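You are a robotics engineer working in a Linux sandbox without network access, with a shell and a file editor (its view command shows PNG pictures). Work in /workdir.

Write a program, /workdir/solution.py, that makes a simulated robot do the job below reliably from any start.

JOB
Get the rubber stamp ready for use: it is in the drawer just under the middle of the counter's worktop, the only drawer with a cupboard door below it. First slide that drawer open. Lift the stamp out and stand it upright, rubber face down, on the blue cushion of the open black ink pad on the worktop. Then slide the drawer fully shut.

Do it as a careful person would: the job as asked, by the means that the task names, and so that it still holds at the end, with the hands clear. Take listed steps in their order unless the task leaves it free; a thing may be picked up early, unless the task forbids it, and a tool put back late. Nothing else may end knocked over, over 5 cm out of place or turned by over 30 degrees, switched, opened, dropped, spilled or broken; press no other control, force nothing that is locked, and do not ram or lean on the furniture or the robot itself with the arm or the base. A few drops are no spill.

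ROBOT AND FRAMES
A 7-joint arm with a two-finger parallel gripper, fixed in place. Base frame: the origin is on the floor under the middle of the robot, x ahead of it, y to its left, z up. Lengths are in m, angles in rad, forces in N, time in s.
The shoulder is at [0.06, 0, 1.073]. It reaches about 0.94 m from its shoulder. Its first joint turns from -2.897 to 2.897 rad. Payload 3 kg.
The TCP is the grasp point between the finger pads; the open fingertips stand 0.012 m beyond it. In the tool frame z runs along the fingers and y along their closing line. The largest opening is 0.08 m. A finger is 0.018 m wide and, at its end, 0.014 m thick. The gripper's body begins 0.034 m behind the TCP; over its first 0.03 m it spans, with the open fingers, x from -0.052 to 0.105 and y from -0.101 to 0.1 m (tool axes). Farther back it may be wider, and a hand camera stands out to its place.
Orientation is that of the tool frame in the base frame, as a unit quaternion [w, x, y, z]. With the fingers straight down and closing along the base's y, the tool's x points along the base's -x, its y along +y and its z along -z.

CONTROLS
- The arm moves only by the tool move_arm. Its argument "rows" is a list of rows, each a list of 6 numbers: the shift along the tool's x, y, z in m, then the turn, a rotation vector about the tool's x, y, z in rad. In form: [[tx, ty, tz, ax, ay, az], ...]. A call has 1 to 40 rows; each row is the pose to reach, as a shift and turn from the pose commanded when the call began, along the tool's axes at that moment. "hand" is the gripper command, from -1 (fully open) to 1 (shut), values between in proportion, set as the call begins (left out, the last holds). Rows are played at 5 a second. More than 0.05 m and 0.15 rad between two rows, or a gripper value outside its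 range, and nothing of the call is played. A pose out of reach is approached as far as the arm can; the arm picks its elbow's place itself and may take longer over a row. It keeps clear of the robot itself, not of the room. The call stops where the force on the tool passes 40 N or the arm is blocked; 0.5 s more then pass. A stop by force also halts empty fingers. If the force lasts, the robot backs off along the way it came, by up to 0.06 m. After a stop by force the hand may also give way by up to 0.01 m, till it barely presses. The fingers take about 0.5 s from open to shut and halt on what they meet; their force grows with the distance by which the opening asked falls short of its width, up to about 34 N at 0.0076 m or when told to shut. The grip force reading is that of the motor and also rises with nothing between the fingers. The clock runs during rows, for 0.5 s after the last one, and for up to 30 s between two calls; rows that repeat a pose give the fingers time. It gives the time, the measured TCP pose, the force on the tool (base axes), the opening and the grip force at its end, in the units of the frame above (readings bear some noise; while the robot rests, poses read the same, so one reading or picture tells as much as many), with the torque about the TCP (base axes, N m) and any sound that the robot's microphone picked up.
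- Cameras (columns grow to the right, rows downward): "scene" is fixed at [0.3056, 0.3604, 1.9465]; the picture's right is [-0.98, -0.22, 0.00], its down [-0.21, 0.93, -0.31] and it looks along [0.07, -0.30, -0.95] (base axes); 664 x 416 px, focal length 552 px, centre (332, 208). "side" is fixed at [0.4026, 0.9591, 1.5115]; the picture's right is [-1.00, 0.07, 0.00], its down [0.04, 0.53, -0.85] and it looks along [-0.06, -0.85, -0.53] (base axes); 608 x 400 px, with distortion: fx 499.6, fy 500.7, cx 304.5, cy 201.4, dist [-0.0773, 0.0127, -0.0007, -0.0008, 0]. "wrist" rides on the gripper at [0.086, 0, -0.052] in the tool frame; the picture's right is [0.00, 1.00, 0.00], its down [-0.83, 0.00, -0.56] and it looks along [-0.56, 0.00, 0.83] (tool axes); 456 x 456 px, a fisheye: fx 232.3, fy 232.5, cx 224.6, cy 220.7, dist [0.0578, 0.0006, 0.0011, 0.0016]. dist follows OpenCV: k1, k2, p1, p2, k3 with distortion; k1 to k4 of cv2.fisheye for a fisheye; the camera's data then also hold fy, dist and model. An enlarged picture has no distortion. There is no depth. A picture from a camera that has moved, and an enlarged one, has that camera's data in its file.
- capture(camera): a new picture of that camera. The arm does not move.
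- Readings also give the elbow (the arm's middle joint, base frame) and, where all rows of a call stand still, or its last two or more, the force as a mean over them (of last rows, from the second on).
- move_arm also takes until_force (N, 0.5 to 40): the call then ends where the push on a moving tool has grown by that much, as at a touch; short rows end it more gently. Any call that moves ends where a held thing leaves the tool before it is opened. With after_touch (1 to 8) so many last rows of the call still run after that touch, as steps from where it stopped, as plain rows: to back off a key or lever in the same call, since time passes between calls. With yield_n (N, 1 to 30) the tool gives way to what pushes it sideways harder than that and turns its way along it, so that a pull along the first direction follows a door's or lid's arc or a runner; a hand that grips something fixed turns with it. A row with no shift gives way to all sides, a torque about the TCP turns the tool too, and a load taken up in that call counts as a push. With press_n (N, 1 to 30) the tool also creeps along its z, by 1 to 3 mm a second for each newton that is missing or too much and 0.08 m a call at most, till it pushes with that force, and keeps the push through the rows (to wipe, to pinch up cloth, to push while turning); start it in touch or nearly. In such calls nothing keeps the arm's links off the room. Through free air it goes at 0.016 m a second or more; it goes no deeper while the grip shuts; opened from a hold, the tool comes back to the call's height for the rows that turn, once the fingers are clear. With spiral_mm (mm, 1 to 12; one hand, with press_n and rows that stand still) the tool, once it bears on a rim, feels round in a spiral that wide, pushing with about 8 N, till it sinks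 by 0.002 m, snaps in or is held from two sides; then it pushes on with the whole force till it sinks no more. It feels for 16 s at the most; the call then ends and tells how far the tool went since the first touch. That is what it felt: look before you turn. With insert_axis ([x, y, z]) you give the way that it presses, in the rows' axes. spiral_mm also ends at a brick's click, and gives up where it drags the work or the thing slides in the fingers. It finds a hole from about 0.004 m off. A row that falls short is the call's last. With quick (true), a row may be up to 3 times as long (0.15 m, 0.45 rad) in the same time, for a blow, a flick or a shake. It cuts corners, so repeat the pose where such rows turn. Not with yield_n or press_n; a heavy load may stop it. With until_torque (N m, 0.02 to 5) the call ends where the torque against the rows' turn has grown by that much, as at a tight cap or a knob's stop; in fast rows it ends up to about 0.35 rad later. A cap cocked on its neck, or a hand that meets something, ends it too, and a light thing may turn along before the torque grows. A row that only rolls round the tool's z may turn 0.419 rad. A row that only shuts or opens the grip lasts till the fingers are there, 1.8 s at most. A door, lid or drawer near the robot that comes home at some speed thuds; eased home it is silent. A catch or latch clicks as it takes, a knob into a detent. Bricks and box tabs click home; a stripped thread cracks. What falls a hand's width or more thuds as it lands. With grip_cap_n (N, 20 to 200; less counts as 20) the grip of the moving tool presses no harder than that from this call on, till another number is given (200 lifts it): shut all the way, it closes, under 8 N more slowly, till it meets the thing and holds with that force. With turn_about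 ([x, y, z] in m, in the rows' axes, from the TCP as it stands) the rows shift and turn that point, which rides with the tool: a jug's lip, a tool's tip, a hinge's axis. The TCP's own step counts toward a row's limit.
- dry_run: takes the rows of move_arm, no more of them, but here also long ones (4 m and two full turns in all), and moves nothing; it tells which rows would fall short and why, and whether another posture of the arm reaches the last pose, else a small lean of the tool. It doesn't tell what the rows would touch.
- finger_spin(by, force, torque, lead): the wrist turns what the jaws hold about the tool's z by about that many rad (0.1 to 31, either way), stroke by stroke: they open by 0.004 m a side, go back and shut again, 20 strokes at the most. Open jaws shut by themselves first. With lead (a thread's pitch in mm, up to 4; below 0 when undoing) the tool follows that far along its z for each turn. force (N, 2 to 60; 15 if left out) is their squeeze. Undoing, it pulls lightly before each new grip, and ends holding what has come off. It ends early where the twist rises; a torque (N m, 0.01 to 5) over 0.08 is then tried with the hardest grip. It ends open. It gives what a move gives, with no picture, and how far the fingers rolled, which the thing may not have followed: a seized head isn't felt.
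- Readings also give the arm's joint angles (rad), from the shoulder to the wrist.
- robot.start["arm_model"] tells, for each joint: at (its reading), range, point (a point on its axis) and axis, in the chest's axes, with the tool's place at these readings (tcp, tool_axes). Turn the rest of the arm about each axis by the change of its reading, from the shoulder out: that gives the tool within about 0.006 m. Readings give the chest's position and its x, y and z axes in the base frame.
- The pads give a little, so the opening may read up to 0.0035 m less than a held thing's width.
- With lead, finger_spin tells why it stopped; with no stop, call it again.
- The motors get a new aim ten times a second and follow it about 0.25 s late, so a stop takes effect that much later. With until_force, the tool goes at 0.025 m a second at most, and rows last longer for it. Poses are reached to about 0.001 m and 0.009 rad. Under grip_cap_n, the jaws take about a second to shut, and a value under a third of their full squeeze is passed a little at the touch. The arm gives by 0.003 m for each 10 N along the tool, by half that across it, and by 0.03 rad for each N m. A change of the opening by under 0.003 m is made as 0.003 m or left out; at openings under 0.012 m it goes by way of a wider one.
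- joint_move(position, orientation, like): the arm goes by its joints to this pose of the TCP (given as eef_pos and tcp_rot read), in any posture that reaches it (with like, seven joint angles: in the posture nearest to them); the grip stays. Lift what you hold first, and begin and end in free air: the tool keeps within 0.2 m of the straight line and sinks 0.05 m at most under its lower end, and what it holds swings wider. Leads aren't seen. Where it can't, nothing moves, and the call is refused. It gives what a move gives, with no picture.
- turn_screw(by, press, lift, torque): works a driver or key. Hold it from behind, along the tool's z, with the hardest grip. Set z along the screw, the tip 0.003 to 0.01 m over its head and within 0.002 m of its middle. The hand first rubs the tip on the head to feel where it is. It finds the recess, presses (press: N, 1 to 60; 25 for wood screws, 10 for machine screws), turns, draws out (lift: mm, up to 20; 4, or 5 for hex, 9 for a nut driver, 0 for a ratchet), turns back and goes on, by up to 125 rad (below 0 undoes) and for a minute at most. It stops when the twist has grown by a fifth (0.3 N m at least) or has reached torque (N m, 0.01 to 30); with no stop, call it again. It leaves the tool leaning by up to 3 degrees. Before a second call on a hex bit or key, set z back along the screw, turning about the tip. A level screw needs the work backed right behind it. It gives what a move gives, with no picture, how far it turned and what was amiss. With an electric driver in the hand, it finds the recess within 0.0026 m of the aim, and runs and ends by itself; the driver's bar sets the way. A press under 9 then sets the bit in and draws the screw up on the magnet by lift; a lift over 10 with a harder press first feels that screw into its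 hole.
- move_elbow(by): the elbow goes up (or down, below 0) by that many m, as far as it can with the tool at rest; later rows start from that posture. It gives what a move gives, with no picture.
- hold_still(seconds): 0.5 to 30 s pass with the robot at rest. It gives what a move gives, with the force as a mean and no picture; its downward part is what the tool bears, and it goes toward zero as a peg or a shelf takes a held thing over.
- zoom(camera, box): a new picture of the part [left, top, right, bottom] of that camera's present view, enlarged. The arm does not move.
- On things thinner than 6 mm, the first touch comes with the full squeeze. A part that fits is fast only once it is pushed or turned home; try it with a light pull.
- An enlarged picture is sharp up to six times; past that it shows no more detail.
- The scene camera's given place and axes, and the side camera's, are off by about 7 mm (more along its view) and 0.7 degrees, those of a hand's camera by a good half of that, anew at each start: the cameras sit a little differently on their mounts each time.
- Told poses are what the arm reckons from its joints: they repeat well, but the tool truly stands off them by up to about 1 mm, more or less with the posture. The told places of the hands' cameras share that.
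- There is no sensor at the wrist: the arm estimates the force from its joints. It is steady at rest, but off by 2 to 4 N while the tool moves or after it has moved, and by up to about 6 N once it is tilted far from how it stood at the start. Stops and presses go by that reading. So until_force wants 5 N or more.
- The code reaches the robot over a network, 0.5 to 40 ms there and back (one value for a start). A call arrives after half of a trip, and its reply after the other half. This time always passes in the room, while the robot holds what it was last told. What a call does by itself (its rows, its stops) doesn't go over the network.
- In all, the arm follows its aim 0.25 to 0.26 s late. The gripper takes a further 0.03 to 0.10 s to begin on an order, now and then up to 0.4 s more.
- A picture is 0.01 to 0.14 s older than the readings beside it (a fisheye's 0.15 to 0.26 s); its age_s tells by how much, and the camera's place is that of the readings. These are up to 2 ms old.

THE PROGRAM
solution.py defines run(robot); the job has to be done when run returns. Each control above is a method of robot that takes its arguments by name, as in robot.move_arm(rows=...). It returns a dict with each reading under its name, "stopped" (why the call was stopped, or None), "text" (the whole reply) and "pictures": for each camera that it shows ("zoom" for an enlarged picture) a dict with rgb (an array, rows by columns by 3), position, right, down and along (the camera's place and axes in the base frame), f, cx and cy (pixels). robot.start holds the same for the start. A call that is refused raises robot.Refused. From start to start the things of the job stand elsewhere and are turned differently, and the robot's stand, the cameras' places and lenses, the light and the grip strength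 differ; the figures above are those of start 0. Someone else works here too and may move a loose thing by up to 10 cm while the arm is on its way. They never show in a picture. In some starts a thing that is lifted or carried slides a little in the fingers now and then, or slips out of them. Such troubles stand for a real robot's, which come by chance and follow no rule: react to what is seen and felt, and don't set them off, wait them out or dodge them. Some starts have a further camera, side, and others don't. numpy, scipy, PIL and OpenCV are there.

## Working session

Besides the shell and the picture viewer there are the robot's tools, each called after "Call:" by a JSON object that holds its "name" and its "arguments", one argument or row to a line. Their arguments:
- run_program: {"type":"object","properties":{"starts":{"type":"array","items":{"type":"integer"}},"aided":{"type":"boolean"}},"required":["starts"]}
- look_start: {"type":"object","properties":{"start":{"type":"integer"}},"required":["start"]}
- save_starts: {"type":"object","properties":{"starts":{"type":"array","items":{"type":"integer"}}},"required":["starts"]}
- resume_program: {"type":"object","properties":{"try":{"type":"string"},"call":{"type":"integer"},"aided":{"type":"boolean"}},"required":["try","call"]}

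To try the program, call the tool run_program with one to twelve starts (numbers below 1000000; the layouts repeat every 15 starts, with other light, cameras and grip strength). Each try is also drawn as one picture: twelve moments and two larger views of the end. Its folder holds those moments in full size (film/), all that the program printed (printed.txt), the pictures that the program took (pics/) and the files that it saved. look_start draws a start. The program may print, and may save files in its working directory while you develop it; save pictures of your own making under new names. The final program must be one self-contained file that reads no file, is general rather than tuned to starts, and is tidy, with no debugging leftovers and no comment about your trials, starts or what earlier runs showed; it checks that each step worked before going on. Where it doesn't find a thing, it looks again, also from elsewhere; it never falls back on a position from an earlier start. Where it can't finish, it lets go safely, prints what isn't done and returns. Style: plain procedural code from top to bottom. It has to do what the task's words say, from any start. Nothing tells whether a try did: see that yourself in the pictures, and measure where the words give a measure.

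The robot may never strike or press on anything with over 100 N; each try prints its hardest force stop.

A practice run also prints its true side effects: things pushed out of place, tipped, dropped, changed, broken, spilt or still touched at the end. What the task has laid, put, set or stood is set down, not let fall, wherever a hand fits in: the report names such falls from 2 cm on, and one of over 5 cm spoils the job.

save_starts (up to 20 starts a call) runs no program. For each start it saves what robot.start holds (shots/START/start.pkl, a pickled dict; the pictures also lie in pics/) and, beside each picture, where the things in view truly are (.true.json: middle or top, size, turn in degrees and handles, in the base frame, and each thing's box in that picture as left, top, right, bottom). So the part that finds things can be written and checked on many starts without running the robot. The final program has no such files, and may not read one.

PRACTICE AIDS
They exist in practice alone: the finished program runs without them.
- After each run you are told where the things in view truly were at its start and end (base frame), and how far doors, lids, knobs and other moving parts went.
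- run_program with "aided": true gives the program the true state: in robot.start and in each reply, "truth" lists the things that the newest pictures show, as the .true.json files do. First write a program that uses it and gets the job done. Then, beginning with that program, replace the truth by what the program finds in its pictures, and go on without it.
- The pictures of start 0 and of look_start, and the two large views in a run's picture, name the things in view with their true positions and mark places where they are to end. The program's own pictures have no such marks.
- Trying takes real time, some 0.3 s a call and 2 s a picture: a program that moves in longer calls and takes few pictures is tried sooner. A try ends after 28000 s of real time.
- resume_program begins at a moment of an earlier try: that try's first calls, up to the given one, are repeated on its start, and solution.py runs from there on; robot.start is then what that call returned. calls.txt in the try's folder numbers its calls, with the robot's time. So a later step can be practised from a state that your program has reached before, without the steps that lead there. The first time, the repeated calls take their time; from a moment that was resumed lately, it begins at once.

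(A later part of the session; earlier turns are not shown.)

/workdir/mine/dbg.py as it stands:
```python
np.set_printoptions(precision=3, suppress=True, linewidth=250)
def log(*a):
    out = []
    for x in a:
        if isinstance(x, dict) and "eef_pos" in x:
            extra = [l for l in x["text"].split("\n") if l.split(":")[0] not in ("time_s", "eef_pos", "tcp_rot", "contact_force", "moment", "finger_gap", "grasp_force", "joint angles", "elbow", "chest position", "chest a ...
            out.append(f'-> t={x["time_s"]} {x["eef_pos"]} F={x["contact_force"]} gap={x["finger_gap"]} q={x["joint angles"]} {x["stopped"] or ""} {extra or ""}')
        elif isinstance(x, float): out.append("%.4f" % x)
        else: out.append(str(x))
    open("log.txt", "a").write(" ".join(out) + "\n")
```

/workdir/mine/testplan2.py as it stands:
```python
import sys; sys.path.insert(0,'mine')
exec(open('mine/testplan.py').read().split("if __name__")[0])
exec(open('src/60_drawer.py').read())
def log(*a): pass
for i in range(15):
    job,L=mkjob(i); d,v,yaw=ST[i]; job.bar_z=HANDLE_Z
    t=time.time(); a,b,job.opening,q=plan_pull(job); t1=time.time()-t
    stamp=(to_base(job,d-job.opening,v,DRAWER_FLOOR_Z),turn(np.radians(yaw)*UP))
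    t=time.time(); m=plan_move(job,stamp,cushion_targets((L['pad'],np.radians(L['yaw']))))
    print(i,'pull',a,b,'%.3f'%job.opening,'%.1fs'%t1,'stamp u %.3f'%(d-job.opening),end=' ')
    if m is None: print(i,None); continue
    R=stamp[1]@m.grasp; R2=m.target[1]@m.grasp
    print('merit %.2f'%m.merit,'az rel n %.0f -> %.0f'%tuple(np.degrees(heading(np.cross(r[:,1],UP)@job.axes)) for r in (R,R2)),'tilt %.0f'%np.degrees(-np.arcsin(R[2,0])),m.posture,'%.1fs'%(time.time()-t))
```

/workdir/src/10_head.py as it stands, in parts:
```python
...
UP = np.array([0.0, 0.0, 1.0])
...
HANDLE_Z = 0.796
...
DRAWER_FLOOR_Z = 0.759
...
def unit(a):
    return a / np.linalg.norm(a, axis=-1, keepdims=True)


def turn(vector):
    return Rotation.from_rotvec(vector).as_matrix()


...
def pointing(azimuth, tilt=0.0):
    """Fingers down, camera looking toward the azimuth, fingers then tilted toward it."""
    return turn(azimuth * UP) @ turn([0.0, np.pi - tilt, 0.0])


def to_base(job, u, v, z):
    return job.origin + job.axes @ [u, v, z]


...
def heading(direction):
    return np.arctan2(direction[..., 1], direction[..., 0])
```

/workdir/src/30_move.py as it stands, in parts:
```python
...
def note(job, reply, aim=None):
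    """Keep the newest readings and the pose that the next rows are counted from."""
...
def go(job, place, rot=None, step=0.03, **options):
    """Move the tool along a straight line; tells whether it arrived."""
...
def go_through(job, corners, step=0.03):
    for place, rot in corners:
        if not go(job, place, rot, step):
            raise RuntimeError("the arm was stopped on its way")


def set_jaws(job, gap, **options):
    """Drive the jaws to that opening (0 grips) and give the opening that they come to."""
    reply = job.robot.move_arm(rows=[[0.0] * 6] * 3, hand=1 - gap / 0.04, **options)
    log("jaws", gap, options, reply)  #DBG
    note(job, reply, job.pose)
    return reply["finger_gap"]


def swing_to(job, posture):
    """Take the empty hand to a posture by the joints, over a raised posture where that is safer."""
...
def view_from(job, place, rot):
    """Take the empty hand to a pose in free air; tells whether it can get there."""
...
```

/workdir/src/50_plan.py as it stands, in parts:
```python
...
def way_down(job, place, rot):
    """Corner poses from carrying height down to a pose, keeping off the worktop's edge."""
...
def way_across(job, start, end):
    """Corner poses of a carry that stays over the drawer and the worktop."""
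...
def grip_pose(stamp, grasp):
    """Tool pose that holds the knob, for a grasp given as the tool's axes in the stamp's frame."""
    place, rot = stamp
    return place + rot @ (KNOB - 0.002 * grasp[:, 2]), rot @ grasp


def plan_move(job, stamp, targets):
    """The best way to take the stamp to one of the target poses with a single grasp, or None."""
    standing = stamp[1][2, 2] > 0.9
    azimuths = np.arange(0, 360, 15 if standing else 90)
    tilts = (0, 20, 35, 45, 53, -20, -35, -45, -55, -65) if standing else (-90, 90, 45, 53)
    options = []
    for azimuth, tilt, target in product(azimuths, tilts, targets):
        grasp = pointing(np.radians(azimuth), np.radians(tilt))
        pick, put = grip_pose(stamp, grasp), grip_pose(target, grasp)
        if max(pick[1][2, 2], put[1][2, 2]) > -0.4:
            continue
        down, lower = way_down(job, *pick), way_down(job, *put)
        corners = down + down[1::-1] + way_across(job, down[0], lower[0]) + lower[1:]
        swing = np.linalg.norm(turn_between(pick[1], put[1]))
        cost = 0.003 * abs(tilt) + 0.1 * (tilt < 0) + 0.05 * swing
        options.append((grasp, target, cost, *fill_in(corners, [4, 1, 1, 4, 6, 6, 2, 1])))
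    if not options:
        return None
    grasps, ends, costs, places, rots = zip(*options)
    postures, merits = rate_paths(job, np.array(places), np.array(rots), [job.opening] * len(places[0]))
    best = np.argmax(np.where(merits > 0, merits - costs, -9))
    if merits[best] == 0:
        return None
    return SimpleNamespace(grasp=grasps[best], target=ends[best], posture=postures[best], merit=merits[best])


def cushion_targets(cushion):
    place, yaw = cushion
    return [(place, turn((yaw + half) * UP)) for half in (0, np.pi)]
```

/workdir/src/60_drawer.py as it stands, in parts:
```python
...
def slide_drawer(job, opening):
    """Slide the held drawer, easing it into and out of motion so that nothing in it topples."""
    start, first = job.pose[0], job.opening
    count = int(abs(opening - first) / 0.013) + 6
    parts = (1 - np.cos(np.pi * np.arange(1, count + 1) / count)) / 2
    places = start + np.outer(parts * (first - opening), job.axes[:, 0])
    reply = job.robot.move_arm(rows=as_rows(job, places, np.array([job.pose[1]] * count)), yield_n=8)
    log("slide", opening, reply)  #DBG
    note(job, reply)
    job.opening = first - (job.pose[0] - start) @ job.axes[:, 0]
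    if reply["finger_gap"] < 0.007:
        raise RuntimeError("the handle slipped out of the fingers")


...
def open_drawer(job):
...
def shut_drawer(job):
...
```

```bash
cd /workdir && python3 - <<'E'
s=open('src/50_plan.py').read()
old=s[s.index("    standing = stamp[1][2, 2] > 0.9"):s.index("        pick, put = grip_pose")]
new='''    if stamp[1][2, 2] > 0.9:
        facing = heading(job.axes[:, 0]) - heading(stamp[1][:, 0])
        azimuths, tilts = facing + np.radians(range(0, 360, 15)), (0, 20, 35, 45, -20, -35, -50, -65)
    else:
        azimuths, tilts = np.radians(range(0, 360, 90)), (35, 45, 52, -65, -75, -85)
    options = []
    for azimuth, tilt, target in product(azimuths, tilts, targets):
        grasp = pointing(azimuth, np.radians(tilt))
'''
s=s.replace(old,new)
s=s.replace("if max(pick[1][2, 2], put[1][2, 2]) > -0.4:","if pick[1][2, 2] > -0.4 or abs(pick[1][2, 1]) > 0.2:")
s=s.replace("cost = 0.003 * abs(tilt) + 0.1 * (tilt < 0) + 0.05 * swing","cost = 0.005 * abs(tilt) + 0.1 * (tilt < 0) + 0.05 * swing")
s=s.replace("return SimpleNamespace(grasp=grasps[best], target=ends[best], posture=postures[best], merit=merits[best])","return SimpleNamespace(grasp=grasps[best], target=ends[best], posture=postures[best],\n                           merit=merits[best], worth=merits[best] - costs[best])")
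s=s.replace('''def cushion_targets(cushion):''','''def resting_targets(job):
    """Upright poses in the open part of the drawer, from which the stamp is easy to take again."""
    return [(to_base(job, -0.16, 0, DRAWER_FLOOR_Z), turn(yaw * UP)) for yaw in np.radians(range(0, 360, 60))]


def cushion_targets(cushion):''')
open('src/50_plan.py','w').write(s)
s=open('mine/testplan2.py').read()
s=s.replace("    if m is None: print(i,None); continue\n","""    if m is None or m.worth<0.45:
        m1=plan_move(job,stamp,resting_targets(job)); print('direct',m and m.worth,'stage %.2f'%m1.merit,'tilt %.0f'%np.degrees(-np.arcsin(m1.grasp[2,0])),end=' ')
        stamp=m1.target; m=plan_move(job,stamp,cushion_targets((L['pad'],np.radians(L['yaw']))))
""")
open('mine/testplan2.py','w').write(s)
E
python3 mine/testplan2.py
```

```text
0 pull -0.17 -0.17 0.465 0.2s stamp u -0.320 merit 0.81 az rel n 165 -> 171 tilt 0 [ 0.93 -0.32  0.02  2.54  0.01  0.92 -1.94] 2.3s
1 pull -0.01 -0.01 0.465 0.2s stamp u -0.205 merit 1.00 az rel n -0 -> -8 tilt 0 [ 0.27  0.22  0.13  1.9  -0.03  1.02  1.2 ] 3.5s
2 pull -0.01 -0.01 0.465 0.2s stamp u -0.204 merit 1.00 az rel n -0 -> -35 tilt 0 [ 1.15  0.04  0.02  2.14 -0.    0.96  1.17] 3.3s
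3 pull -0.01 -0.01 0.450 0.2s stamp u -0.056 direct 0.06135844532975021 stage 0.43 tilt -50 merit 1.00 az rel n -0 -> -59 tilt 0 [ 0.91  0.12 -0.02  2.04  0.    0.98  0.89] 8.5s
4 pull -0.01 -0.01 0.465 0.2s stamp u -0.271 merit 1.00 az rel n 0 -> -63 tilt 0 [-0.37 -0.01 -0.04  2.2  -0.    0.95  1.17] 2.9s
5 pull -0.01 -0.01 0.465 0.1s stamp u -0.239 merit 1.00 az rel n 0 -> -3 tilt 0 [ 1.42  0.3  -0.06  1.8   0.02  1.05  1.35] 3.6s
6 pull -0.17 -0.17 0.465 0.2s stamp u -0.144 merit 0.90 az rel n 105 -> 155 tilt 0 [ 0.43 -0.21 -0.04  2.43 -0.01  0.92 -1.43] 2.5s
7 pull -0.01 -0.01 0.465 0.2s stamp u -0.213 merit 1.00 az rel n 90 -> 29 tilt 45 [ 1.1   0.32  0.16  1.97  1.08  0.21 -1.34] 2.2s
8 pull -0.01 -0.01 0.450 0.2s stamp u -0.275 merit 0.77 az rel n 135 -> 37 tilt 20 [ 0.84 -0.28 -0.    2.52  0.44  0.93 -1.79] 2.9s
9 pull -0.01 -1.05 0.446 0.2s stamp u -0.037 direct 0.3273956856853504 stage 0.77 tilt -65 merit 1.00 az rel n 0 -> -6 tilt 0 [ 1.19 -0.05 -0.03  2.26 -0.    0.94  0.38] 10.4s
10 pull -0.01 -0.01 0.465 0.2s stamp u -0.315 merit 0.96 az rel n -150 -> -169 tilt 20 [ 0.91 -0.08  0.2   2.25  0.22  1.27 -2.65] 2.3s
11 pull -0.01 -0.01 0.350 0.2s stamp u 0.002 direct None stage 0.38 tilt -65 merit 1.00 az rel n 30 -> -5 tilt 0 [ 1.04 -0.04  0.01  2.24  0.    0.94  0.52] 9.2s
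12 pull -0.01 -0.01 0.465 0.1s stamp u -0.257 merit 1.00 az rel n 60 -> -21 tilt 20 [ 1.31 -0.02  0.08  2.33 -0.24  0.52  0.54] 3.3s
13 pull -0.01 -0.85 0.446 0.2s stamp u -0.061 merit 0.89 az rel n 15 -> 58 tilt 35 [ 1.39  0.19 -0.02  2.14 -0.68  0.29  0.92] 1.8s
14 pull -0.01 -0.01 0.465 0.2s stamp u -0.216 merit 0.90 az rel n 90 -> 106 tilt 0 [ 1.12 -0.18  0.01  2.4   0.    0.92 -0.45] 2.8s
```

```bash
cd /workdir && cat > mine/aided.py <<'E'
def true_thing(reply, name, key):
    for t in reply["truth"]:
        if name in t["name"] and key in t:
            return t

def true_stamp(job, tag):
    t = true_thing(job.robot.capture(camera="wrist"), "stamp", "centre")
    log("STAMP", tag, t, "tcp", job.pose[0], None if t is None else (np.array(t["centre"]) - job.pose[0]) @ job.pose[1])
    if t is None: return None
    return np.array([*t["centre"][:2], t["foot_top_z"][0]]), turn(np.radians(t["yaw"]) * UP)

def do_move(job, stamp, move):
    log(move)
    swing_to(job, move.posture)
    stamp = true_stamp(job, "hover") or stamp
    down = way_down(job, *grip_pose(stamp, move.grasp))
    go_through(job, down[:2])
    stamp = true_stamp(job, "near") or stamp
    down = way_down(job, *grip_pose(stamp, move.grasp))
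    go_through(job, down[1:], 0.01)
    set_jaws(job, 0)
    true_stamp(job, "gripped")
    go_through(job, down[1::-1], 0.02)
    true_stamp(job, "lifted")
    lower = way_down(job, *grip_pose(move.target, move.grasp))
    go_through(job, way_across(job, down[0], lower[0]), 0.02)
    true_stamp(job, "carried")
    go_through(job, [(lower[2][0] + 0.012 * UP, lower[2][1])], 0.01)
    true_stamp(job, "over")
    go(job, lower[2][0] - 0.006 * UP, step=0.001, until_force=6)
    true_stamp(job, "down")
    set_jaws(job, 0.08)
    go_through(job, lower[1::-1], 0.02)
    return true_stamp(job, "left")

def run(robot):
    job = SimpleNamespace(robot=robot, opening=0.0, bar_z=HANDLE_Z)
    job.shoulder = np.array(robot.start["chest position"]) + robot.start["arm_model"]["point"][0]
    note(job, robot.start)
    d = true_thing(robot.start, "drawer", "axis"); n = -unit(np.array(d["axis"]))
    job.origin = np.array(d["handles"][0]) * [1, 1, 0]; job.axes = turn(heading(n) * UP)
    az = heading(n)
    try:
        open_drawer(job)
        set_jaws(job, 0.08)
        view_from(job, to_base(job, -0.2, 0, 1.1), pointing(az, 0.4))
        stamp = true_stamp(job, "first")
        pad = true_thing(robot.capture(camera="scene"), "pad", "top") or true_thing(robot.start, "pad", "top")
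        log("PAD", true_thing(robot.start, "pad", "top"), pad)
        targets = cushion_targets((np.array(pad["top"]), np.radians(pad["yaw"])))
        move = plan_move(job, stamp, targets)
        if move is None or move.worth < 0.45:
            stamp = do_move(job, stamp, plan_move(job, stamp, resting_targets(job)))
            move = plan_move(job, stamp, targets)
        do_move(job, stamp, move)
        shut_drawer(job)
    except RuntimeError as e:
        print("ERR", e)
E
cat > mine/build_aided.sh <<'E'
cat src/10_head.py mine/dbg.py src/20_model.py src/30_move.py src/50_plan.py src/60_drawer.py mine/aided.py > solution.py
E
sh mine/build_aided.sh
```

```text
(no output)
```

Call:
{"name": "run_program", "arguments": {
  "starts": [0,11,7],
  "aided": true
}}

```text
start 0: the program crashed; ended at 13 s after 8 calls; force stops 0; side effects: counter u2 drawer1 is still touched; picture: runs/012_start0/film.png
truly, at the start (base frame, m): left counter cupboard drawer middle [0.876, 0.297, 0.779], slid to 0.0 (shut 0.0, open 0.475); ink pad top [0.737, -0.053, 0.924], turned -41.0 degrees; kitchen scale tare button middle [0.742, 0.195, 0.929], slid to -0.0 (shut 0.0, open 0.002); ink pad middle [0.761, -0.025, 0.918], turned -41.0 degrees
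truly, at the end (base frame, m): left counter cupboard drawer middle [0.876, 0.297, 0.779], slid to 0.0001 (shut 0.0, open 0.475); ink pad top [0.737, -0.053, 0.924], turned -41.0 degrees; kitchen scale tare button middle [0.742, 0.195, 0.929], slid to -0.0 (shut 0.0, open 0.002); kitchen scale middle [0.828, 0.25, 0.919], turned -90.0 degrees; scoop middle [0.778, 0.58, 0.931], turned -90.0 degrees; left counter cupboard door middle [0.677, 0.298, 0.438], turned to 0.0 degrees (shut 0.0, open 94.0); ink pad middle [0.761, -0.025, 0.918], turned -41.0 degrees
truly, parts that move: left counter cupboard drawer slides from 0 (shut) to 475 (open) mm: 0 at the start, 0 to 0.1 on the way, 0.1 at the end; kitchen scale tare button slides from 0 (shut) to 2 (open) mm: -0 at the start, -0 to -0 on the way, -0 at the end; left counter cupboard door turns from 0 (shut) to 94 (open) degrees: 0 at the start, 0 to 0 on the way, 0 at the end
Traceback (most recent call last):
  File "solution.py", line 480, in run
    open_drawer(job)
    ~~~~~~~~~~~^^^^^
  File "solution.py", line 415, in open_drawer
    slide_drawer(job, opening)
    ~~~~~~~~~~~~^^^^^^^^^^^^^^
  File "solution.py", line 387, in slide_drawer
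    reply = job.robot.move_arm(rows=as_rows(job, places, np.array([job.pose[1]] * count)), yield_n=8)
Refused: the rows must be a list of 1 to 40 entries

start 11: the program ran to its end; ended at 126 s after 81 calls; force stops 0; side effects: none; picture: runs/012_start11/film.png
truly, at the start (base frame, m): left counter cupboard drawer middle [0.726, 0.447, 0.779], slid to 0.0 (shut 0.0, open 0.475); ink pad top [0.686, 0.162, 0.924], turned 145.0 degrees; kitchen scale tare button middle [0.592, 0.345, 0.929], slid to -0.0 (shut 0.0, open 0.002)
truly, at the end (base frame, m): left counter cupboard drawer middle [0.726, 0.447, 0.779], slid to 0.0 (shut 0.0, open 0.475); rubber stamp middle [0.687, 0.163, 0.963], turned -35.0 degrees; ink pad top [0.686, 0.162, 0.924], turned 145.0 degrees; kitchen scale tare button middle [0.592, 0.345, 0.929], slid to -0.0 (shut 0.0, open 0.002); kitchen scale middle [0.678, 0.4, 0.919], turned -90.0 degrees; scoop middle [0.628, 0.73, 0.931], turned -90.0 degrees; ink pad middle [0.665, 0.132, 0.918], turned 145.0 degrees
truly, parts that move: left counter cupboard drawer slides from 0 (shut) to 475 (open) mm: 0 at the start, 0 to 349 on the way, 0 at the end; kitchen scale tare button slides from 0 (shut) to 2 (open) mm: -0 at the start, -0 to -0 on the way, -0 at the end; left counter cupboard door turns from 0 (shut) to 94 (open) degrees: 0 at the start, 0 to 0 on the way, 0 at the end

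start 7: the program crashed; ended at 15 s after 8 calls; force stops 0; side effects: counter u2 drawer1 is still touched; picture: runs/012_start7/film.png
truly, at the start (base frame, m): left counter cupboard drawer middle [0.776, 0.548, 0.779], slid to 0.0 (shut 0.0, open 0.475); ink pad top [0.944, 0.091, 0.924], turned -8.0 degrees; coin middle [0.628, -0.05, 0.911], turned -80.0 degrees; coin middle [0.648, -0.11, 0.911], turned -130.0 degrees; coin middle [0.708, -0.08, 0.911], turned -180.0 degrees
truly, at the end (base frame, m): left counter cupboard drawer middle [0.776, 0.548, 0.779], slid to 0.0 (shut 0.0, open 0.475); ink pad top [0.944, 0.091, 0.924], turned -8.0 degrees; kitchen scale middle [0.728, 0.5, 0.919], turned -90.0 degrees; scoop middle [0.678, 0.83, 0.931], turned -90.0 degrees; left counter cupboard door middle [0.577, 0.549, 0.438], turned to 0.0 degrees (shut 0.0, open 94.0)
truly, parts that move: left counter cupboard drawer slides from 0 (shut) to 475 (open) mm: 0 at the start, 0 to 0 on the way, 0 at the end; kitchen scale tare button slides from 0 (shut) to 2 (open) mm: -0 at the start, -0 to -0 on the way, -0 at the end; left counter cupboard door turns from 0 (shut) to 94 (open) degrees: 0 at the start, 0 to 0 on the way, 0 at the end
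Traceback (most recent call last):
  File "solution.py", line 480, in run
    open_drawer(job)
    ~~~~~~~~~~~^^^^^
  File "solution.py", line 415, in open_drawer
    slide_drawer(job, opening)
    ~~~~~~~~~~~~^^^^^^^^^^^^^^
  File "solution.py", line 387, in slide_drawer
    reply = job.robot.move_arm(rows=as_rows(job, places, np.array([job.pose[1]] * count)), yield_n=8)
Refused: the rows must be a list of 1 to 40 entries
```

```bash
cd /workdir && sed -i 's|count = int(abs(opening - first) / 0.013) + 6|count = min(int(abs(opening - first) / 0.013) + 6, 40)|' src/60_drawer.py && sh mine/build_aided.sh; cut -c1-330 runs/012_start11/log.txt | grep -v "^jm\|^swing"
```

```text
pull 0.3500 [0.83 0.83 0.83 0.83 0.83 0.14 0.69 0.69 0.69 0.69 0.69 0.14 0.5  0.5  0.5  0.5  0.5  0.25] (np.float64(-0.01), np.float64(-0.01)) [ 1.219  0.786  0.098  2.143 -1.852  1.579  1.345]
jaws 0.0500 {} -> t=7.0 [0.3782, 0.448, 0.7957] F=[-2.4, -1.7, 1.7] gap=0.05 q=[1.216, 0.785, 0.099, 2.143, -1.852, 1.578, 1.347]  
go [0.478 0.447 0.796] {'until_force': 12} -> t=11.5 [0.4776, 0.4468, 0.7965] F=[-2.4, -0.4, 0.9] gap=0.05 q=[1.114, 0.827, 0.0, 2.03, -2.004, 1.452, 1.309]  
jaws 0 {'yield_n': 6} -> t=12.8 [0.4774, 0.4467, 0.7957] F=[-2.1, -0.3, 1.2] gap=0.0112 q=[1.114, 0.829, 0.0, 2.03, -2.004, 1.452, 1.311]  
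slide 0.3500 -> t=19.8 [0.1285, 0.4468, 0.7956] F=[2.0, -0.1, 0.8] gap=0.0112 q=[1.51, 0.85, 0.372, 2.101, -1.426, 1.887, 1.395]  
jaws 0.0500 {} -> t=21.1 [0.1281, 0.4465, 0.7958] F=[-1.8, -0.5, 0.8] gap=0.0504 q=[1.511, 0.848, 0.372, 2.107, -1.431, 1.885, 1.395]  
go [0.099 0.447 0.795] {} -> t=22.0 [0.0982, 0.4471, 0.7963] F=[-2.1, -0.6, 0.6] gap=0.0504 q=[1.552, 0.869, 0.398, 2.07, -1.388, 1.92, 1.395]  
go [0.099 0.447 0.875] {} -> t=23.1 [0.0982, 0.4468, 0.876] F=[-1.8, -0.6, 1.5] gap=0.0504 q=[1.513, 0.648, 0.45, 2.189, -1.344, 1.923, 1.295]  
jaws 0.0800 {} -> t=24.4 [0.0983, 0.4469, 0.8759] F=[-2.0, -0.9, 1.6] gap=0.0799 q=[1.515, 0.648, 0.45, 2.189, -1.344, 1.923, 1.295]  
STAMP first {'name': 'rubber stamp', 'centre': [0.481, 0.412, 0.798], 'size': [0.062, 0.032, 0.078], 'yaw': 106.0, 'tilt': 0, 'foot_top_z': [0.759, 0.837], 'handles': [[0.481, 0.412, 0.82]]} tcp [0.278 0.447 1.1  ] [-0.069 -0.036  0.357]
PAD {'name': 'ink pad', 'top': [0.686, 0.162, 0.924], 'size': [0.096, 0.058], 'yaw': 145.0} {'name': 'ink pad', 'top': [0.686, 0.162, 0.924], 'size': [0.096, 0.058], 'yaw': 145.0}
namespace(grasp=array([[-0.116, -0.961, -0.25 ],
       [-0.406,  0.276, -0.871],
       [ 0.906,  0.   , -0.423]]), target=(array([0.318, 0.447, 0.759]), array([[1., 0., 0.],
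       [0., 1., 0.],
       [0., 0., 1.]])), posture=array([ 1.085, -0.07 ,  0.063,  2.473, -1.556,  0.97 , -0.838]), merit=np.float64(0.37996621517771095), worth=np.float64(-0.13753623517798858))
STAMP hover {'name': 'rubber stamp', 'centre': [0.481, 0.412, 0.798], 'size': [0.062, 0.032, 0.078], 'yaw': 106.0, 'tilt': 0, 'foot_top_z': [0.759, 0.837], 'handles': [[0.481, 0.412, 0.82]]} tcp [0.378 0.412 1.025] [-0.162 -0.001  0.189]
go [0.378 0.412 1.025] {} -> t=40.9 [0.3778, 0.412, 1.0249] F=[-2.5, -1.3, 0.7] gap=0.0799 q=[0.986, -0.072, 0.159, 2.473, -1.553, 0.962, -0.841]  
go [0.443 0.412 0.838] {} -> t=43.0 [0.4431, 0.4126, 0.8385] F=[-1.8, -1.7, 0.0] gap=0.0799 q=[0.983, 0.459, 0.04, 2.279, -1.916, 0.969, -0.424]  
STAMP near {'name': 'rubber stamp', 'centre': [0.481, 0.412, 0.798], 'size': [0.062, 0.032, 0.078], 'yaw': 106.0, 'tilt': 0, 'foot_top_z': [0.759, 0.837], 'handles': [[0.481, 0.412, 0.82]]} tcp [0.443 0.412 0.838] [-0.02  -0.     0.052]
go [0.443 0.412 0.838] {} -> t=43.8 [0.4431, 0.4127, 0.8385] F=[-1.3, -1.9, -0.4] gap=0.0799 q=[0.981, 0.459, 0.04, 2.279, -1.916, 0.967, -0.422]  
go [0.479 0.412 0.821] {} -> t=45.1 [0.4797, 0.413, 0.8212] F=[-2.3, -1.1, -0.2] gap=0.0799 q=[0.942, 0.539, 0.012, 2.194, -1.976, 0.932, -0.414]  
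jaws 0 {} -> t=46.6 [0.4796, 0.413, 0.8212] F=[-2.6, -1.3, 0.1] gap=0.0299 q=[0.942, 0.539, 0.012, 2.194, -1.977, 0.932, -0.414]  
STAMP gripped {'name': 'rubber stamp', 'centre': [0.481, 0.413, 0.799], 'size': [0.062, 0.032, 0.078], 'yaw': 106.0, 'tilt': 0, 'foot_top_z': [0.759, 0.838], 'handles': [[0.481, 0.413, 0.82]]} tcp [0.479 0.412 0.821] [-0.019 -0.001  0.011]
go [0.443 0.412 0.838] {} -> t=47.5 [0.4431, 0.4124, 0.8389] F=[-1.4, -0.6, -0.5] gap=0.0299 q=[0.977, 0.457, 0.045, 2.281, -1.916, 0.969, -0.422]  
go [0.378 0.412 1.025] {} -> t=50.1 [0.3779, 0.4122, 1.025] F=[-1.7, -2.4, -0.7] gap=0.0299 q=[1.011, -0.073, 0.134, 2.475, -1.553, 0.956, -0.838]  
STAMP lifted {'name': 'rubber stamp', 'centre': [0.379, 0.412, 1.002], 'size': [0.062, 0.032, 0.078], 'yaw': 106.0, 'tilt': 0, 'foot_top_z': [0.963, 1.041], 'handles': [[0.379, 0.412, 1.024]]} tcp [0.378 0.412 1.025] [-0.02  -0.     0.011]
go [0.353 0.448 1.025] {} -> t=52.6 [0.3527, 0.4474, 1.0252] F=[0.7, -1.4, 1.8] gap=0.0299 q=[1.168, 0.408, 0.154, 1.789, -0.869, 1.801, -0.689]  
go [0.328 0.484 1.025] {} -> t=55.1 [0.3289, 0.4831, 1.0253] F=[2.6, 0.0, 2.3] gap=0.0299 q=[1.127, 0.946, 0.028, 0.836, -0.232, 2.477, -0.23]  
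STAMP carried {'name': 'rubber stamp', 'centre': [0.328, 0.482, 1.003], 'size': [0.062, 0.032, 0.078], 'yaw': 0.0, 'tilt': 0, 'foot_top_z': [0.964, 1.042], 'handles': [[0.328, 0.482, 1.025]]} tcp [0.328 0.484 1.025] [-0.019  0.     0.011]
go [0.318 0.449 0.833] {} -> t=59.7 [0.3186, 0.4493, 0.8335] F=[2.9, 0.1, 2.3] gap=0.0299 q=[1.086, 1.002, 0.054, 1.237, -0.201, 2.026, -0.127]  
STAMP over {'name': 'rubber stamp', 'centre': [0.318, 0.448, 0.811], 'size': [0.062, 0.032, 0.078], 'yaw': 0.0, 'tilt': 0, 'foot_top_z': [0.772, 0.85], 'handles': [[0.318, 0.448, 0.833]]} tcp [0.318 0.449 0.833] [-0.02  0.    0.01]
go [0.318 0.449 0.815] {'until_force': 6} -> t=63.5 [0.3185, 0.4494, 0.8213] F=[1.3, -0.1, 3.2] gap=0.0299 q=[1.086, 1.028, 0.054, 1.225, -0.202, 2.014, -0.124] stopped in row 16: the force on the tool changed by as much as was asked; the commanded pose now lies on the row's line, as far along as the tool got ["stopped in row 16
STAMP down {'name': 'rubber stamp', 'centre': [0.318, 0.448, 0.799], 'size': [0.062, 0.032, 0.078], 'yaw': 0.0, 'tilt': 0, 'foot_top_z': [0.759, 0.838], 'handles': [[0.318, 0.448, 0.82]]} tcp [0.319 0.449 0.821] [-0.02   0.     0.011]
jaws 0.0800 {} -> t=65.0 [0.3185, 0.4494, 0.8213] F=[1.2, -0.4, 2.5] gap=0.0796 q=[1.086, 1.028, 0.054, 1.225, -0.202, 2.014, -0.124]  
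go [0.328 0.484 0.838] {} -> t=66.0 [0.328, 0.484, 0.8381] F=[1.3, -0.7, 3.1] gap=0.0796 q=[1.108, 1.166, 0.049, 0.92, -0.206, 2.18, -0.15]  
go [0.328 0.484 1.025] {} -> t=68.5 [0.3282, 0.4832, 1.0246] F=[2.2, -0.7, 2.1] gap=0.0796 q=[1.115, 0.944, 0.054, 0.841, -0.244, 2.473, -0.218]  
STAMP left {'name': 'rubber stamp', 'centre': [0.318, 0.448, 0.798], 'size': [0.062, 0.032, 0.078], 'yaw': 0.0, 'tilt': 0, 'foot_top_z': [0.759, 0.837], 'handles': [[0.318, 0.448, 0.82]]} tcp [0.328 0.484 1.025] [-0.19  0.    0.13]
namespace(grasp=array([[-0.866, -0.5  ,  0.   ],
       [-0.5  ,  0.866,  0.   ],
       [-0.   ,  0.   , -1.   ]]), target=(array([0.686, 0.162, 0.924]), array([[ 0.819,  0.574,  0.   ],
       [-0.574,  0.819,  0.   ],
       [ 0.   ,  0.   ,  1.   ]])), posture=array([ 1.039, -0.039,  0.009,  2.241,  0.   ,  0.939,  0.524]), merit=np.float64(1.0), worth=np.float64(0.9694567380900992))
STAMP hover {'name': 'rubber stamp', 'centre': [0.318, 0.448, 0.798], 'size': [0.062, 0.032, 0.078], 'yaw': 0.0, 'tilt': 0, 'foot_top_z': [0.759, 0.837], 'handles': [[0.318, 0.448, 0.82]]} tcp [0.318 0.448 1.025] [0.    0.001 0.227]
go [0.318 0.448 1.025] {} -> t=77.7 [0.3183, 0.448, 1.0252] F=[-0.6, 0.1, -0.5] gap=0.0796 q=[1.028, -0.038, 0.019, 2.239, 0.0, 0.942, 0.525]  
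go [0.318 0.448 0.863] {} -> t=79.4 [0.3178, 0.4486, 0.8626] F=[0.5, 0.7, 0.3] gap=0.0796 q=[1.009, 0.262, 0.038, 2.339, -0.021, 0.541, 0.543]  
STAMP near {'name': 'rubber stamp', 'centre': [0.318, 0.448, 0.798], 'size': [0.062, 0.032, 0.078], 'yaw': 0.0, 'tilt': 0, 'foot_top_z': [0.759, 0.837], 'handles': [[0.318, 0.448, 0.82]]} tcp [0.318 0.448 0.863] [ 0.    -0.     0.064]
go [0.318 0.448 0.863] {} -> t=80.1 [0.3176, 0.4483, 0.8623] F=[0.3, 0.4, 0.2] gap=0.0796 q=[1.009, 0.262, 0.038, 2.34, -0.021, 0.541, 0.543]  
go [0.318 0.448 0.823] {} -> t=81.6 [0.3179, 0.4488, 0.8226] F=[0.4, -0.5, 0.5] gap=0.0796 q=[1.009, 0.361, 0.037, 2.332, -0.031, 0.45, 0.55]  
jaws 0 {} -> t=83.2 [0.3174, 0.4485, 0.8226] F=[-0.1, -0.2, 0.1] gap=0.0295 q=[1.007, 0.36, 0.038, 2.334, -0.033, 0.45, 0.543]  
STAMP gripped {'name': 'rubber stamp', 'centre': [0.317, 0.448, 0.799], 'size': [0.062, 0.032, 0.078], 'yaw': 0.0, 'tilt': 0, 'foot_top_z': [0.759, 0.838], 'handles': [[0.317, 0.448, 0.82]]} tcp [0.318 0.448 0.823] [0.001 0.001 0.023]
go [0.318 0.448 0.863] {} -> t=84.3 [0.3173, 0.4479, 0.8617] F=[0.9, 0.2, 0.0] gap=0.0295 q=[1.0, 0.264, 0.049, 2.342, -0.026, 0.539, 0.538]  
go [0.318 0.448 1.025] {} -> t=86.6 [0.3175, 0.4478, 1.0255] F=[-1.1, 0.1, -1.3] gap=0.0295 q=[0.974, -0.04, 0.075, 2.241, 0.002, 0.942, 0.517]  
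STAMP lifted {'name': 'rubber stamp', 'centre': [0.318, 0.447, 1.001], 'size': [0.062, 0.032, 0.078], 'yaw': 0.0, 'tilt': 0, 'foot_top_z': [0.962, 1.041], 'handles': [[0.318, 0.448, 1.023]]} tcp [0.318 0.448 1.025] [ 0.001 -0.001  0.024]
go [0.528 0.305 1.026] {} -> t=89.8 [0.5282, 0.3058, 1.026] F=[-0.5, 1.0, -0.4] gap=0.0295 q=[0.71, 0.082, -0.134, 2.089, 0.017, 0.972, 0.339]  
go [0.686 0.162 1.028] {} -> t=92.5 [0.6865, 0.1627, 1.0269] F=[0.3, 0.8, 0.0] gap=0.0295 q=[0.552, 0.356, -0.339, 1.724, 0.133, 1.086, 0.253]  
STAMP carried {'name': 'rubber stamp', 'centre': [0.686, 0.162, 1.003], 'size': [0.062, 0.032, 0.078], 'yaw': -35.0, 'tilt': 0, 'foot_top_z': [0.964, 1.042], 'handles': [[0.687, 0.162, 1.025]]} tcp [0.686 0.162 1.028] [0.    0.    0.025]
go [0.686 0.162 1.   ] {} -> t=93.6 [0.6866, 0.1632, 0.9985] F=[-0.3, -0.6, -0.3] gap=0.0295 q=[0.546, 0.386, -0.33, 1.759, 0.143, 1.025, 0.246]  
STAMP over {'name': 'rubber stamp', 'centre': [0.686, 0.163, 0.975], 'size': [0.062, 0.032, 0.078], 'yaw': -35.0, 'tilt': 0, 'foot_top_z': [0.935, 1.014], 'handles': [[0.687, 0.163, 0.996]]} tcp [0.686 0.162 1.   ] [0.    0.001 0.025]
go [0.686 0.162 0.982] {'until_force': 6} -> t=97.6 [0.687, 0.1635, 0.9869] F=[0.0, 1.4, 0.9] gap=0.0295 q=[0.543, 0.4, -0.325, 1.768, 0.148, 1.0, 0.243] stopped in row 17: the force on the tool changed by as much as was asked; the commanded pose now lies on the row's line, as far along as the tool got ["stopped in row 17: the f
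STAMP down {'name': 'rubber stamp', 'centre': [0.687, 0.163, 0.963], 'size': [0.062, 0.032, 0.078], 'yaw': -35.0, 'tilt': 0, 'foot_top_z': [0.924, 1.002], 'handles': [[0.687, 0.163, 0.985]]} tcp [0.687 0.164 0.987] [-0.    -0.     0.024]
jaws 0.0800 {} -> t=99.1 [0.6871, 0.1634, 0.9869] F=[-0.1, 1.6, 0.4] gap=0.0799 q=[0.543, 0.4, -0.325, 1.768, 0.148, 1.0, 0.243]  
go [0.686 0.162 1.028] {} -> t=100.2 [0.6854, 0.1621, 1.0278] F=[0.1, 0.6, -0.6] gap=0.0799 q=[0.545, 0.349, -0.33, 1.733, 0.126, 1.082, 0.265]  
go [0.686 0.162 1.028] {} -> t=101.0 [0.6855, 0.1622, 1.0278] F=[0.0, 0.8, -0.9] gap=0.0799 q=[0.545, 0.349, -0.33, 1.731, 0.126, 1.082, 0.264]  
STAMP left {'name': 'rubber stamp', 'centre': [0.687, 0.163, 0.963], 'size': [0.062, 0.032, 0.078], 'yaw': -35.0, 'tilt': 0, 'foot_top_z': [0.924, 1.002], 'handles': [[0.687, 0.163, 0.985]]} tcp [0.686 0.162 1.028] [-0.001  0.001  0.065]
jaws 0.0500 {} -> t=102.3 [0.6855, 0.1622, 1.0277] F=[-0.1, 0.5, -0.9] gap=0.05 q=[0.545, 0.349, -0.33, 1.733, 0.126, 1.082, 0.264]  
go [0.099 0.447 0.796] {} -> t=109.1 [0.0986, 0.4475, 0.7965] F=[-2.9, -1.8, 0.5] gap=0.05 q=[1.56, 0.862, 0.386, 2.07, -1.379, 1.906, 1.395]  
go [0.129 0.447 0.796] {'until_force': 12} -> t=110.8 [0.1286, 0.4474, 0.7961] F=[-1.5, -1.3, 1.1] gap=0.05 q=[1.522, 0.84, 0.358, 2.107, -1.421, 1.868, 1.393]  
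jaws 0 {'yield_n': 6} -> t=112.1 [0.1286, 0.4474, 0.7957] F=[-1.6, -1.1, 1.2] gap=0.0112 q=[1.522, 0.84, 0.358, 2.107, -1.422, 1.866, 1.393]  
slide 0.0080 -> t=119.0 [0.4723, 0.4471, 0.7957] F=[2.3, -1.7, 1.0] gap=0.0112 q=[1.138, 0.822, -0.016, 2.039, -1.988, 1.44, 1.319]  
go [0.486 0.447 0.796] {'until_force': 12} -> t=122.3 [0.4778, 0.4472, 0.7957] F=[-2.8, -1.9, 0.4] gap=0.0112 q=[1.131, 0.826, -0.021, 2.028, -1.995, 1.433, 1.316] stopped in row 14: the force on the tool changed by as much as was asked; the commanded pose now lies on the row's line, as far along as the tool got ['heard: click',
shut 0.0002
jaws 0.0500 {} -> t=123.6 [0.478, 0.4482, 0.7958] F=[-1.9, -1.5, 0.7] gap=0.0504 q=[1.131, 0.827, -0.019, 2.025, -1.995, 1.433, 1.314]  
go [0.378 0.448 0.796] {} -> t=124.9 [0.3783, 0.4487, 0.7955] F=[-2.7, -1.6, 1.2] gap=0.0504 q=[1.236, 0.784, 0.08, 2.142, -1.845, 1.564, 1.346]  
go [0.378 0.448 0.876] {} -> t=126.0 [0.3777, 0.4486, 0.8757] F=[-1.3, -2.3, 0.9] gap=0.0504 q=[1.223, 0.557, 0.093, 2.264, -1.833, 1.529, 1.244]  
```

Call:
{"name": "run_program", "arguments": {
  "starts": [0,1,2,3,4,5,6,7],
  "aided": true
}}

```text
start 0: the program ran to its end; ended at 97 s after 57 calls; force stops 0; side effects: none; picture: runs/013_start0/film.png
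truly, at the start (base frame, m): left counter cupboard drawer middle [0.876, 0.297, 0.779], slid to 0.0 (shut 0.0, open 0.475); ink pad top [0.737, -0.053, 0.924], turned -41.0 degrees; kitchen scale tare button middle [0.742, 0.195, 0.929], slid to -0.0 (shut 0.0, open 0.002); ink pad middle [0.761, -0.025, 0.918], turned -41.0 degrees
truly, at the end (base frame, m): left counter cupboard drawer middle [0.876, 0.297, 0.779], slid to -0.0 (shut 0.0, open 0.475); rubber stamp middle [0.737, -0.053, 0.963], turned -40.0 degrees; ink pad top [0.737, -0.053, 0.924], turned -41.0 degrees; kitchen scale tare button middle [0.742, 0.195, 0.929], slid to -0.0 (shut 0.0, open 0.002); kitchen scale middle [0.828, 0.25, 0.919], turned -90.0 degrees; scoop middle [0.778, 0.58, 0.931], turned -90.0 degrees; ink pad middle [0.761, -0.026, 0.918], turned -41.0 degrees
truly, parts that move: left counter cupboard drawer slides from 0 (shut) to 475 (open) mm: 0 at the start, 0 to 463.7 on the way, -0 at the end; kitchen scale tare button slides from 0 (shut) to 2 (open) mm: -0 at the start, -0 to -0 on the way, -0 at the end; left counter cupboard door turns from 0 (shut) to 94 (open) degrees: 0 at the start, 0 to 0 on the way, 0 at the end; cash box key turns from 0 (shut) to 90 (open) degrees: 0 at the start, 0 to 0 on the way, 0 at the end

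start 1: the program ran to its end; ended at 90 s after 53 calls; force stops 0; side effects: none; picture: runs/013_start1/film.png
truly, at the start (base frame, m): left counter cupboard drawer middle [0.9, -0.126, 0.779], slid to 0.0 (shut 0.0, open 0.475); ink pad top [0.606, -0.173, 0.924], turned -138.0 degrees
truly, at the end (base frame, m): left counter cupboard drawer middle [0.9, -0.126, 0.779], slid to -0.0 (shut 0.0, open 0.475); rubber stamp middle [0.606, -0.173, 0.963], turned 42.0 degrees; ink pad top [0.606, -0.173, 0.924], turned -138.0 degrees; kitchen scale tare button middle [0.733, -0.104, 0.929], slid to -0.0 (shut 0.0, open 0.002); kitchen scale middle [0.833, -0.126, 0.919], turned -135.0 degrees; ink pad middle [0.63, -0.2, 0.918], turned -138.0 degrees; scoop middle [1.031, 0.143, 0.931], turned -135.0 degrees
truly, parts that move: left counter cupboard drawer slides from 0 (shut) to 475 (open) mm: 0 at the start, 0 to 462.7 on the way, -0 at the end; kitchen scale tare button slides from 0 (shut) to 2 (open) mm: -0 at the start, -0 to -0 on the way, -0 at the end; left counter cupboard door turns from 0 (shut) to 94 (open) degrees: 0 at the start, 0 to 0 on the way, 0 at the end

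start 2: the program ran to its end; ended at 89 s after 53 calls; force stops 0; side effects: none; picture: runs/013_start2/film.png
truly, at the start (base frame, m): left counter cupboard drawer middle [0.726, 0.548, 0.779], slid to 0.0 (shut 0.0, open 0.475); ink pad top [0.736, 0.194, 0.924], turned -141.0 degrees; kitchen scale tare button middle [0.592, 0.445, 0.929], slid to -0.0 (shut 0.0, open 0.002); kitchen scale middle [0.678, 0.5, 0.919], turned -90.0 degrees
truly, at the end (base frame, m): left counter cupboard drawer middle [0.726, 0.548, 0.779], slid to 0.0001 (shut 0.0, open 0.475); rubber stamp middle [0.735, 0.193, 0.963], turned -141.0 degrees; ink pad top [0.736, 0.194, 0.924], turned -141.0 degrees; kitchen scale tare button middle [0.592, 0.445, 0.929], slid to -0.0 (shut 0.0, open 0.002); kitchen scale middle [0.678, 0.5, 0.919], turned -90.0 degrees; scoop middle [0.628, 0.83, 0.931], turned -90.0 degrees
truly, parts that move: left counter cupboard drawer slides from 0 (shut) to 475 (open) mm: 0 at the start, 0 to 462.9 on the way, 0.1 at the end; kitchen scale tare button slides from 0 (shut) to 2 (open) mm: -0 at the start, -0 to -0 on the way, -0 at the end; left counter cupboard door turns from 0 (shut) to 94 (open) degrees: 0 at the start, 0 to 0 on the way, 0 at the end; cash box key turns from 0 (shut) to 90 (open) degrees: 0 at the start, 0 to 0 on the way, 0 at the end; cash box lid turns from 0 (shut) to 105 (open) degrees: -0 at the start, -0 to -0 on the way, -0 at the end

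start 3: the program ran to its end; ended at 136 s after 83 calls; force stops 0; side effects: none; picture: runs/013_start3/film.png
truly, at the start (base frame, m): left counter cupboard drawer middle [0.826, 0.448, 0.779], slid to 0.0 (shut 0.0, open 0.475); ink pad top [0.754, 0.004, 0.924], turned -179.0 degrees; kitchen scale tare button middle [0.692, 0.345, 0.929], slid to -0.0 (shut 0.0, open 0.002)
truly, at the end (base frame, m): left counter cupboard drawer middle [0.826, 0.448, 0.779], slid to -0.0 (shut 0.0, open 0.475); rubber stamp middle [0.753, 0.002, 0.963], turned -179.0 degrees; ink pad top [0.755, 0.004, 0.924], turned -179.0 degrees; kitchen scale tare button middle [0.692, 0.345, 0.929], slid to -0.0 (shut 0.0, open 0.002); kitchen scale middle [0.778, 0.4, 0.919], turned -90.0 degrees; scoop middle [0.728, 0.73, 0.931], turned -90.0 degrees
truly, parts that move: left counter cupboard drawer slides from 0 (shut) to 475 (open) mm: 0 at the start, 0 to 447.7 on the way, -0 at the end; kitchen scale tare button slides from 0 (shut) to 2 (open) mm: -0 at the start, -0 to -0 on the way, -0 at the end; left counter cupboard door turns from 0 (shut) to 94 (open) degrees: 0 at the start, 0 to 0 on the way, 0 at the end; cash box key turns from 0 (shut) to 90 (open) degrees: 0 at the start, 0 to 0 on the way, 0 at the end; cash box lid turns from 0 (shut) to 105 (open) degrees: -0 at the start, -0 to -0 on the way, -0 at the end

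start 4: the program ran to its end; ended at 89 s after 53 calls; force stops 0; side effects: none; picture: runs/013_start4/film.png
truly, at the start (base frame, m): left counter cupboard drawer middle [0.498, -0.725, 0.779], slid to 0.0 (shut 0.0, open 0.475); ink pad top [0.009, -0.626, 0.924], turned -76.0 degrees
truly, at the end (base frame, m): left counter cupboard drawer middle [0.498, -0.725, 0.779], slid to 0.0 (shut 0.0, open 0.475); rubber stamp middle [0.01, -0.626, 0.963], turned -75.0 degrees; ink pad top [0.009, -0.626, 0.924], turned -76.0 degrees; kitchen scale tare button middle [0.395, -0.592, 0.929], slid to -0.0 (shut 0.0, open 0.002); kitchen scale middle [0.45, -0.678, 0.919], turned -180.0 degrees; scoop middle [0.78, -0.628, 0.931], turned -180.0 degrees
truly, parts that move: left counter cupboard drawer slides from 0 (shut) to 475 (open) mm: 0 at the start, 0 to 462.8 on the way, 0 at the end; kitchen scale tare button slides from 0 (shut) to 2 (open) mm: -0 at the start, -0 to -0 on the way, -0 at the end; left counter cupboard door turns from 0 (shut) to 94 (open) degrees: 0 at the start, 0 to 0 on the way, 0 at the end; cash box key turns from 0 (shut) to 90 (open) degrees: 0 at the start, 0 to 0 on the way, 0 at the end; cash box lid turns from 0 (shut) to 105 (open) degrees: -0 at the start, -0 to -0 on the way, -0 at the end

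start 5: the program ran to its end; ended at 91 s after 53 calls; force stops 0; side effects: none; picture: runs/013_start5/film.png
truly, at the start (base frame, m): left counter cupboard drawer middle [0.676, 0.598, 0.779], slid to 0.0 (shut 0.0, open 0.475); ink pad top [0.619, 0.238, 0.924], turned -22.0 degrees; kitchen scale tare button middle [0.542, 0.495, 0.929], slid to -0.0 (shut 0.0, open 0.002)
truly, at the end (base frame, m): left counter cupboard drawer middle [0.676, 0.598, 0.779], slid to -0.0 (shut 0.0, open 0.475); rubber stamp middle [0.62, 0.238, 0.963], turned -22.0 degrees; ink pad top [0.619, 0.238, 0.924], turned -22.0 degrees; kitchen scale tare button middle [0.542, 0.495, 0.929], slid to -0.0 (shut 0.0, open 0.002); kitchen scale middle [0.628, 0.55, 0.919], turned -90.0 degrees; scoop middle [0.578, 0.88, 0.931], turned -90.0 degrees
truly, parts that move: left counter cupboard drawer slides from 0 (shut) to 475 (open) mm: 0 at the start, 0 to 461.5 on the way, -0 at the end; kitchen scale tare button slides from 0 (shut) to 2 (open) mm: -0 at the start, -0 to -0 on the way, -0 at the end; left counter cupboard door turns from 0 (shut) to 94 (open) degrees: 0 at the start, 0 to 0 on the way, 0 at the end; cash box key turns from 0 (shut) to 90 (open) degrees: 0 at the start, 0 to 0 on the way, 0 at the end; cash box lid turns from 0 (shut) to 105 (open) degrees: -0 at the start, -0 to -0 on the way, -0 at the end

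start 6: the program ran to its end; ended at 49 s after 32 calls; force stops 0; side effects: stamp tipped; picture: runs/013_start6/film.png
truly, at the start (base frame, m): left counter cupboard drawer middle [0.876, 0.297, 0.779], slid to 0.0 (shut 0.0, open 0.475); ink pad top [0.688, -0.177, 0.924], turned -53.0 degrees
truly, at the end (base frame, m): left counter cupboard drawer middle [0.412, 0.297, 0.779], slid to 0.464 (shut 0.0, open 0.475); rubber stamp middle [0.541, 0.236, 0.776], turned 73.0 degrees; ink pad top [0.688, -0.177, 0.924], turned -53.0 degrees; kitchen scale tare button middle [0.742, 0.195, 0.929], slid to -0.0 (shut 0.0, open 0.002); kitchen scale middle [0.828, 0.25, 0.919], turned -90.0 degrees; ink pad middle [0.717, -0.155, 0.918], turned -53.0 degrees
truly, parts that move: left counter cupboard drawer slides from 0 (shut) to 475 (open) mm: 0 at the start, 0 to 464 on the way, 464 at the end; kitchen scale tare button slides from 0 (shut) to 2 (open) mm: -0 at the start, -0 to -0 on the way, -0 at the end; left counter cupboard door turns from 0 (shut) to 94 (open) degrees: 0 at the start, 0 to 0 on the way, 0 at the end
ERR the arm was stopped on its way

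start 7: the program ran to its end; ended at 99 s after 55 calls; force stops 0; side effects: none; picture: runs/013_start7/film.png
truly, at the start (base frame, m): left counter cupboard drawer middle [0.776, 0.548, 0.779], slid to 0.0 (shut 0.0, open 0.475); ink pad top [0.944, 0.091, 0.924], turned -8.0 degrees; coin middle [0.628, -0.05, 0.911], turned -80.0 degrees; coin middle [0.648, -0.11, 0.911], turned -130.0 degrees; coin middle [0.708, -0.08, 0.911], turned -180.0 degrees
truly, at the end (base frame, m): left counter cupboard drawer middle [0.776, 0.548, 0.779], slid to 0.0 (shut 0.0, open 0.475); rubber stamp middle [0.944, 0.089, 0.963], turned 172.0 degrees; ink pad top [0.944, 0.091, 0.924], turned -8.0 degrees; kitchen scale middle [0.728, 0.5, 0.919], turned -90.0 degrees; scoop middle [0.678, 0.83, 0.931], turned -90.0 degrees
truly, parts that move: left counter cupboard drawer slides from 0 (shut) to 475 (open) mm: 0 at the start, 0 to 463.8 on the way, 0 at the end; kitchen scale tare button slides from 0 (shut) to 2 (open) mm: -0 at the start, -0 to -0 on the way, -0 at the end; left counter cupboard door turns from 0 (shut) to 94 (open) degrees: 0 at the start, 0 to 0 on the way, 0 at the end; cash box lid turns from 0 (shut) to 105 (open) degrees: -0 at the start, -0 to -0 on the way, -0 at the end
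```

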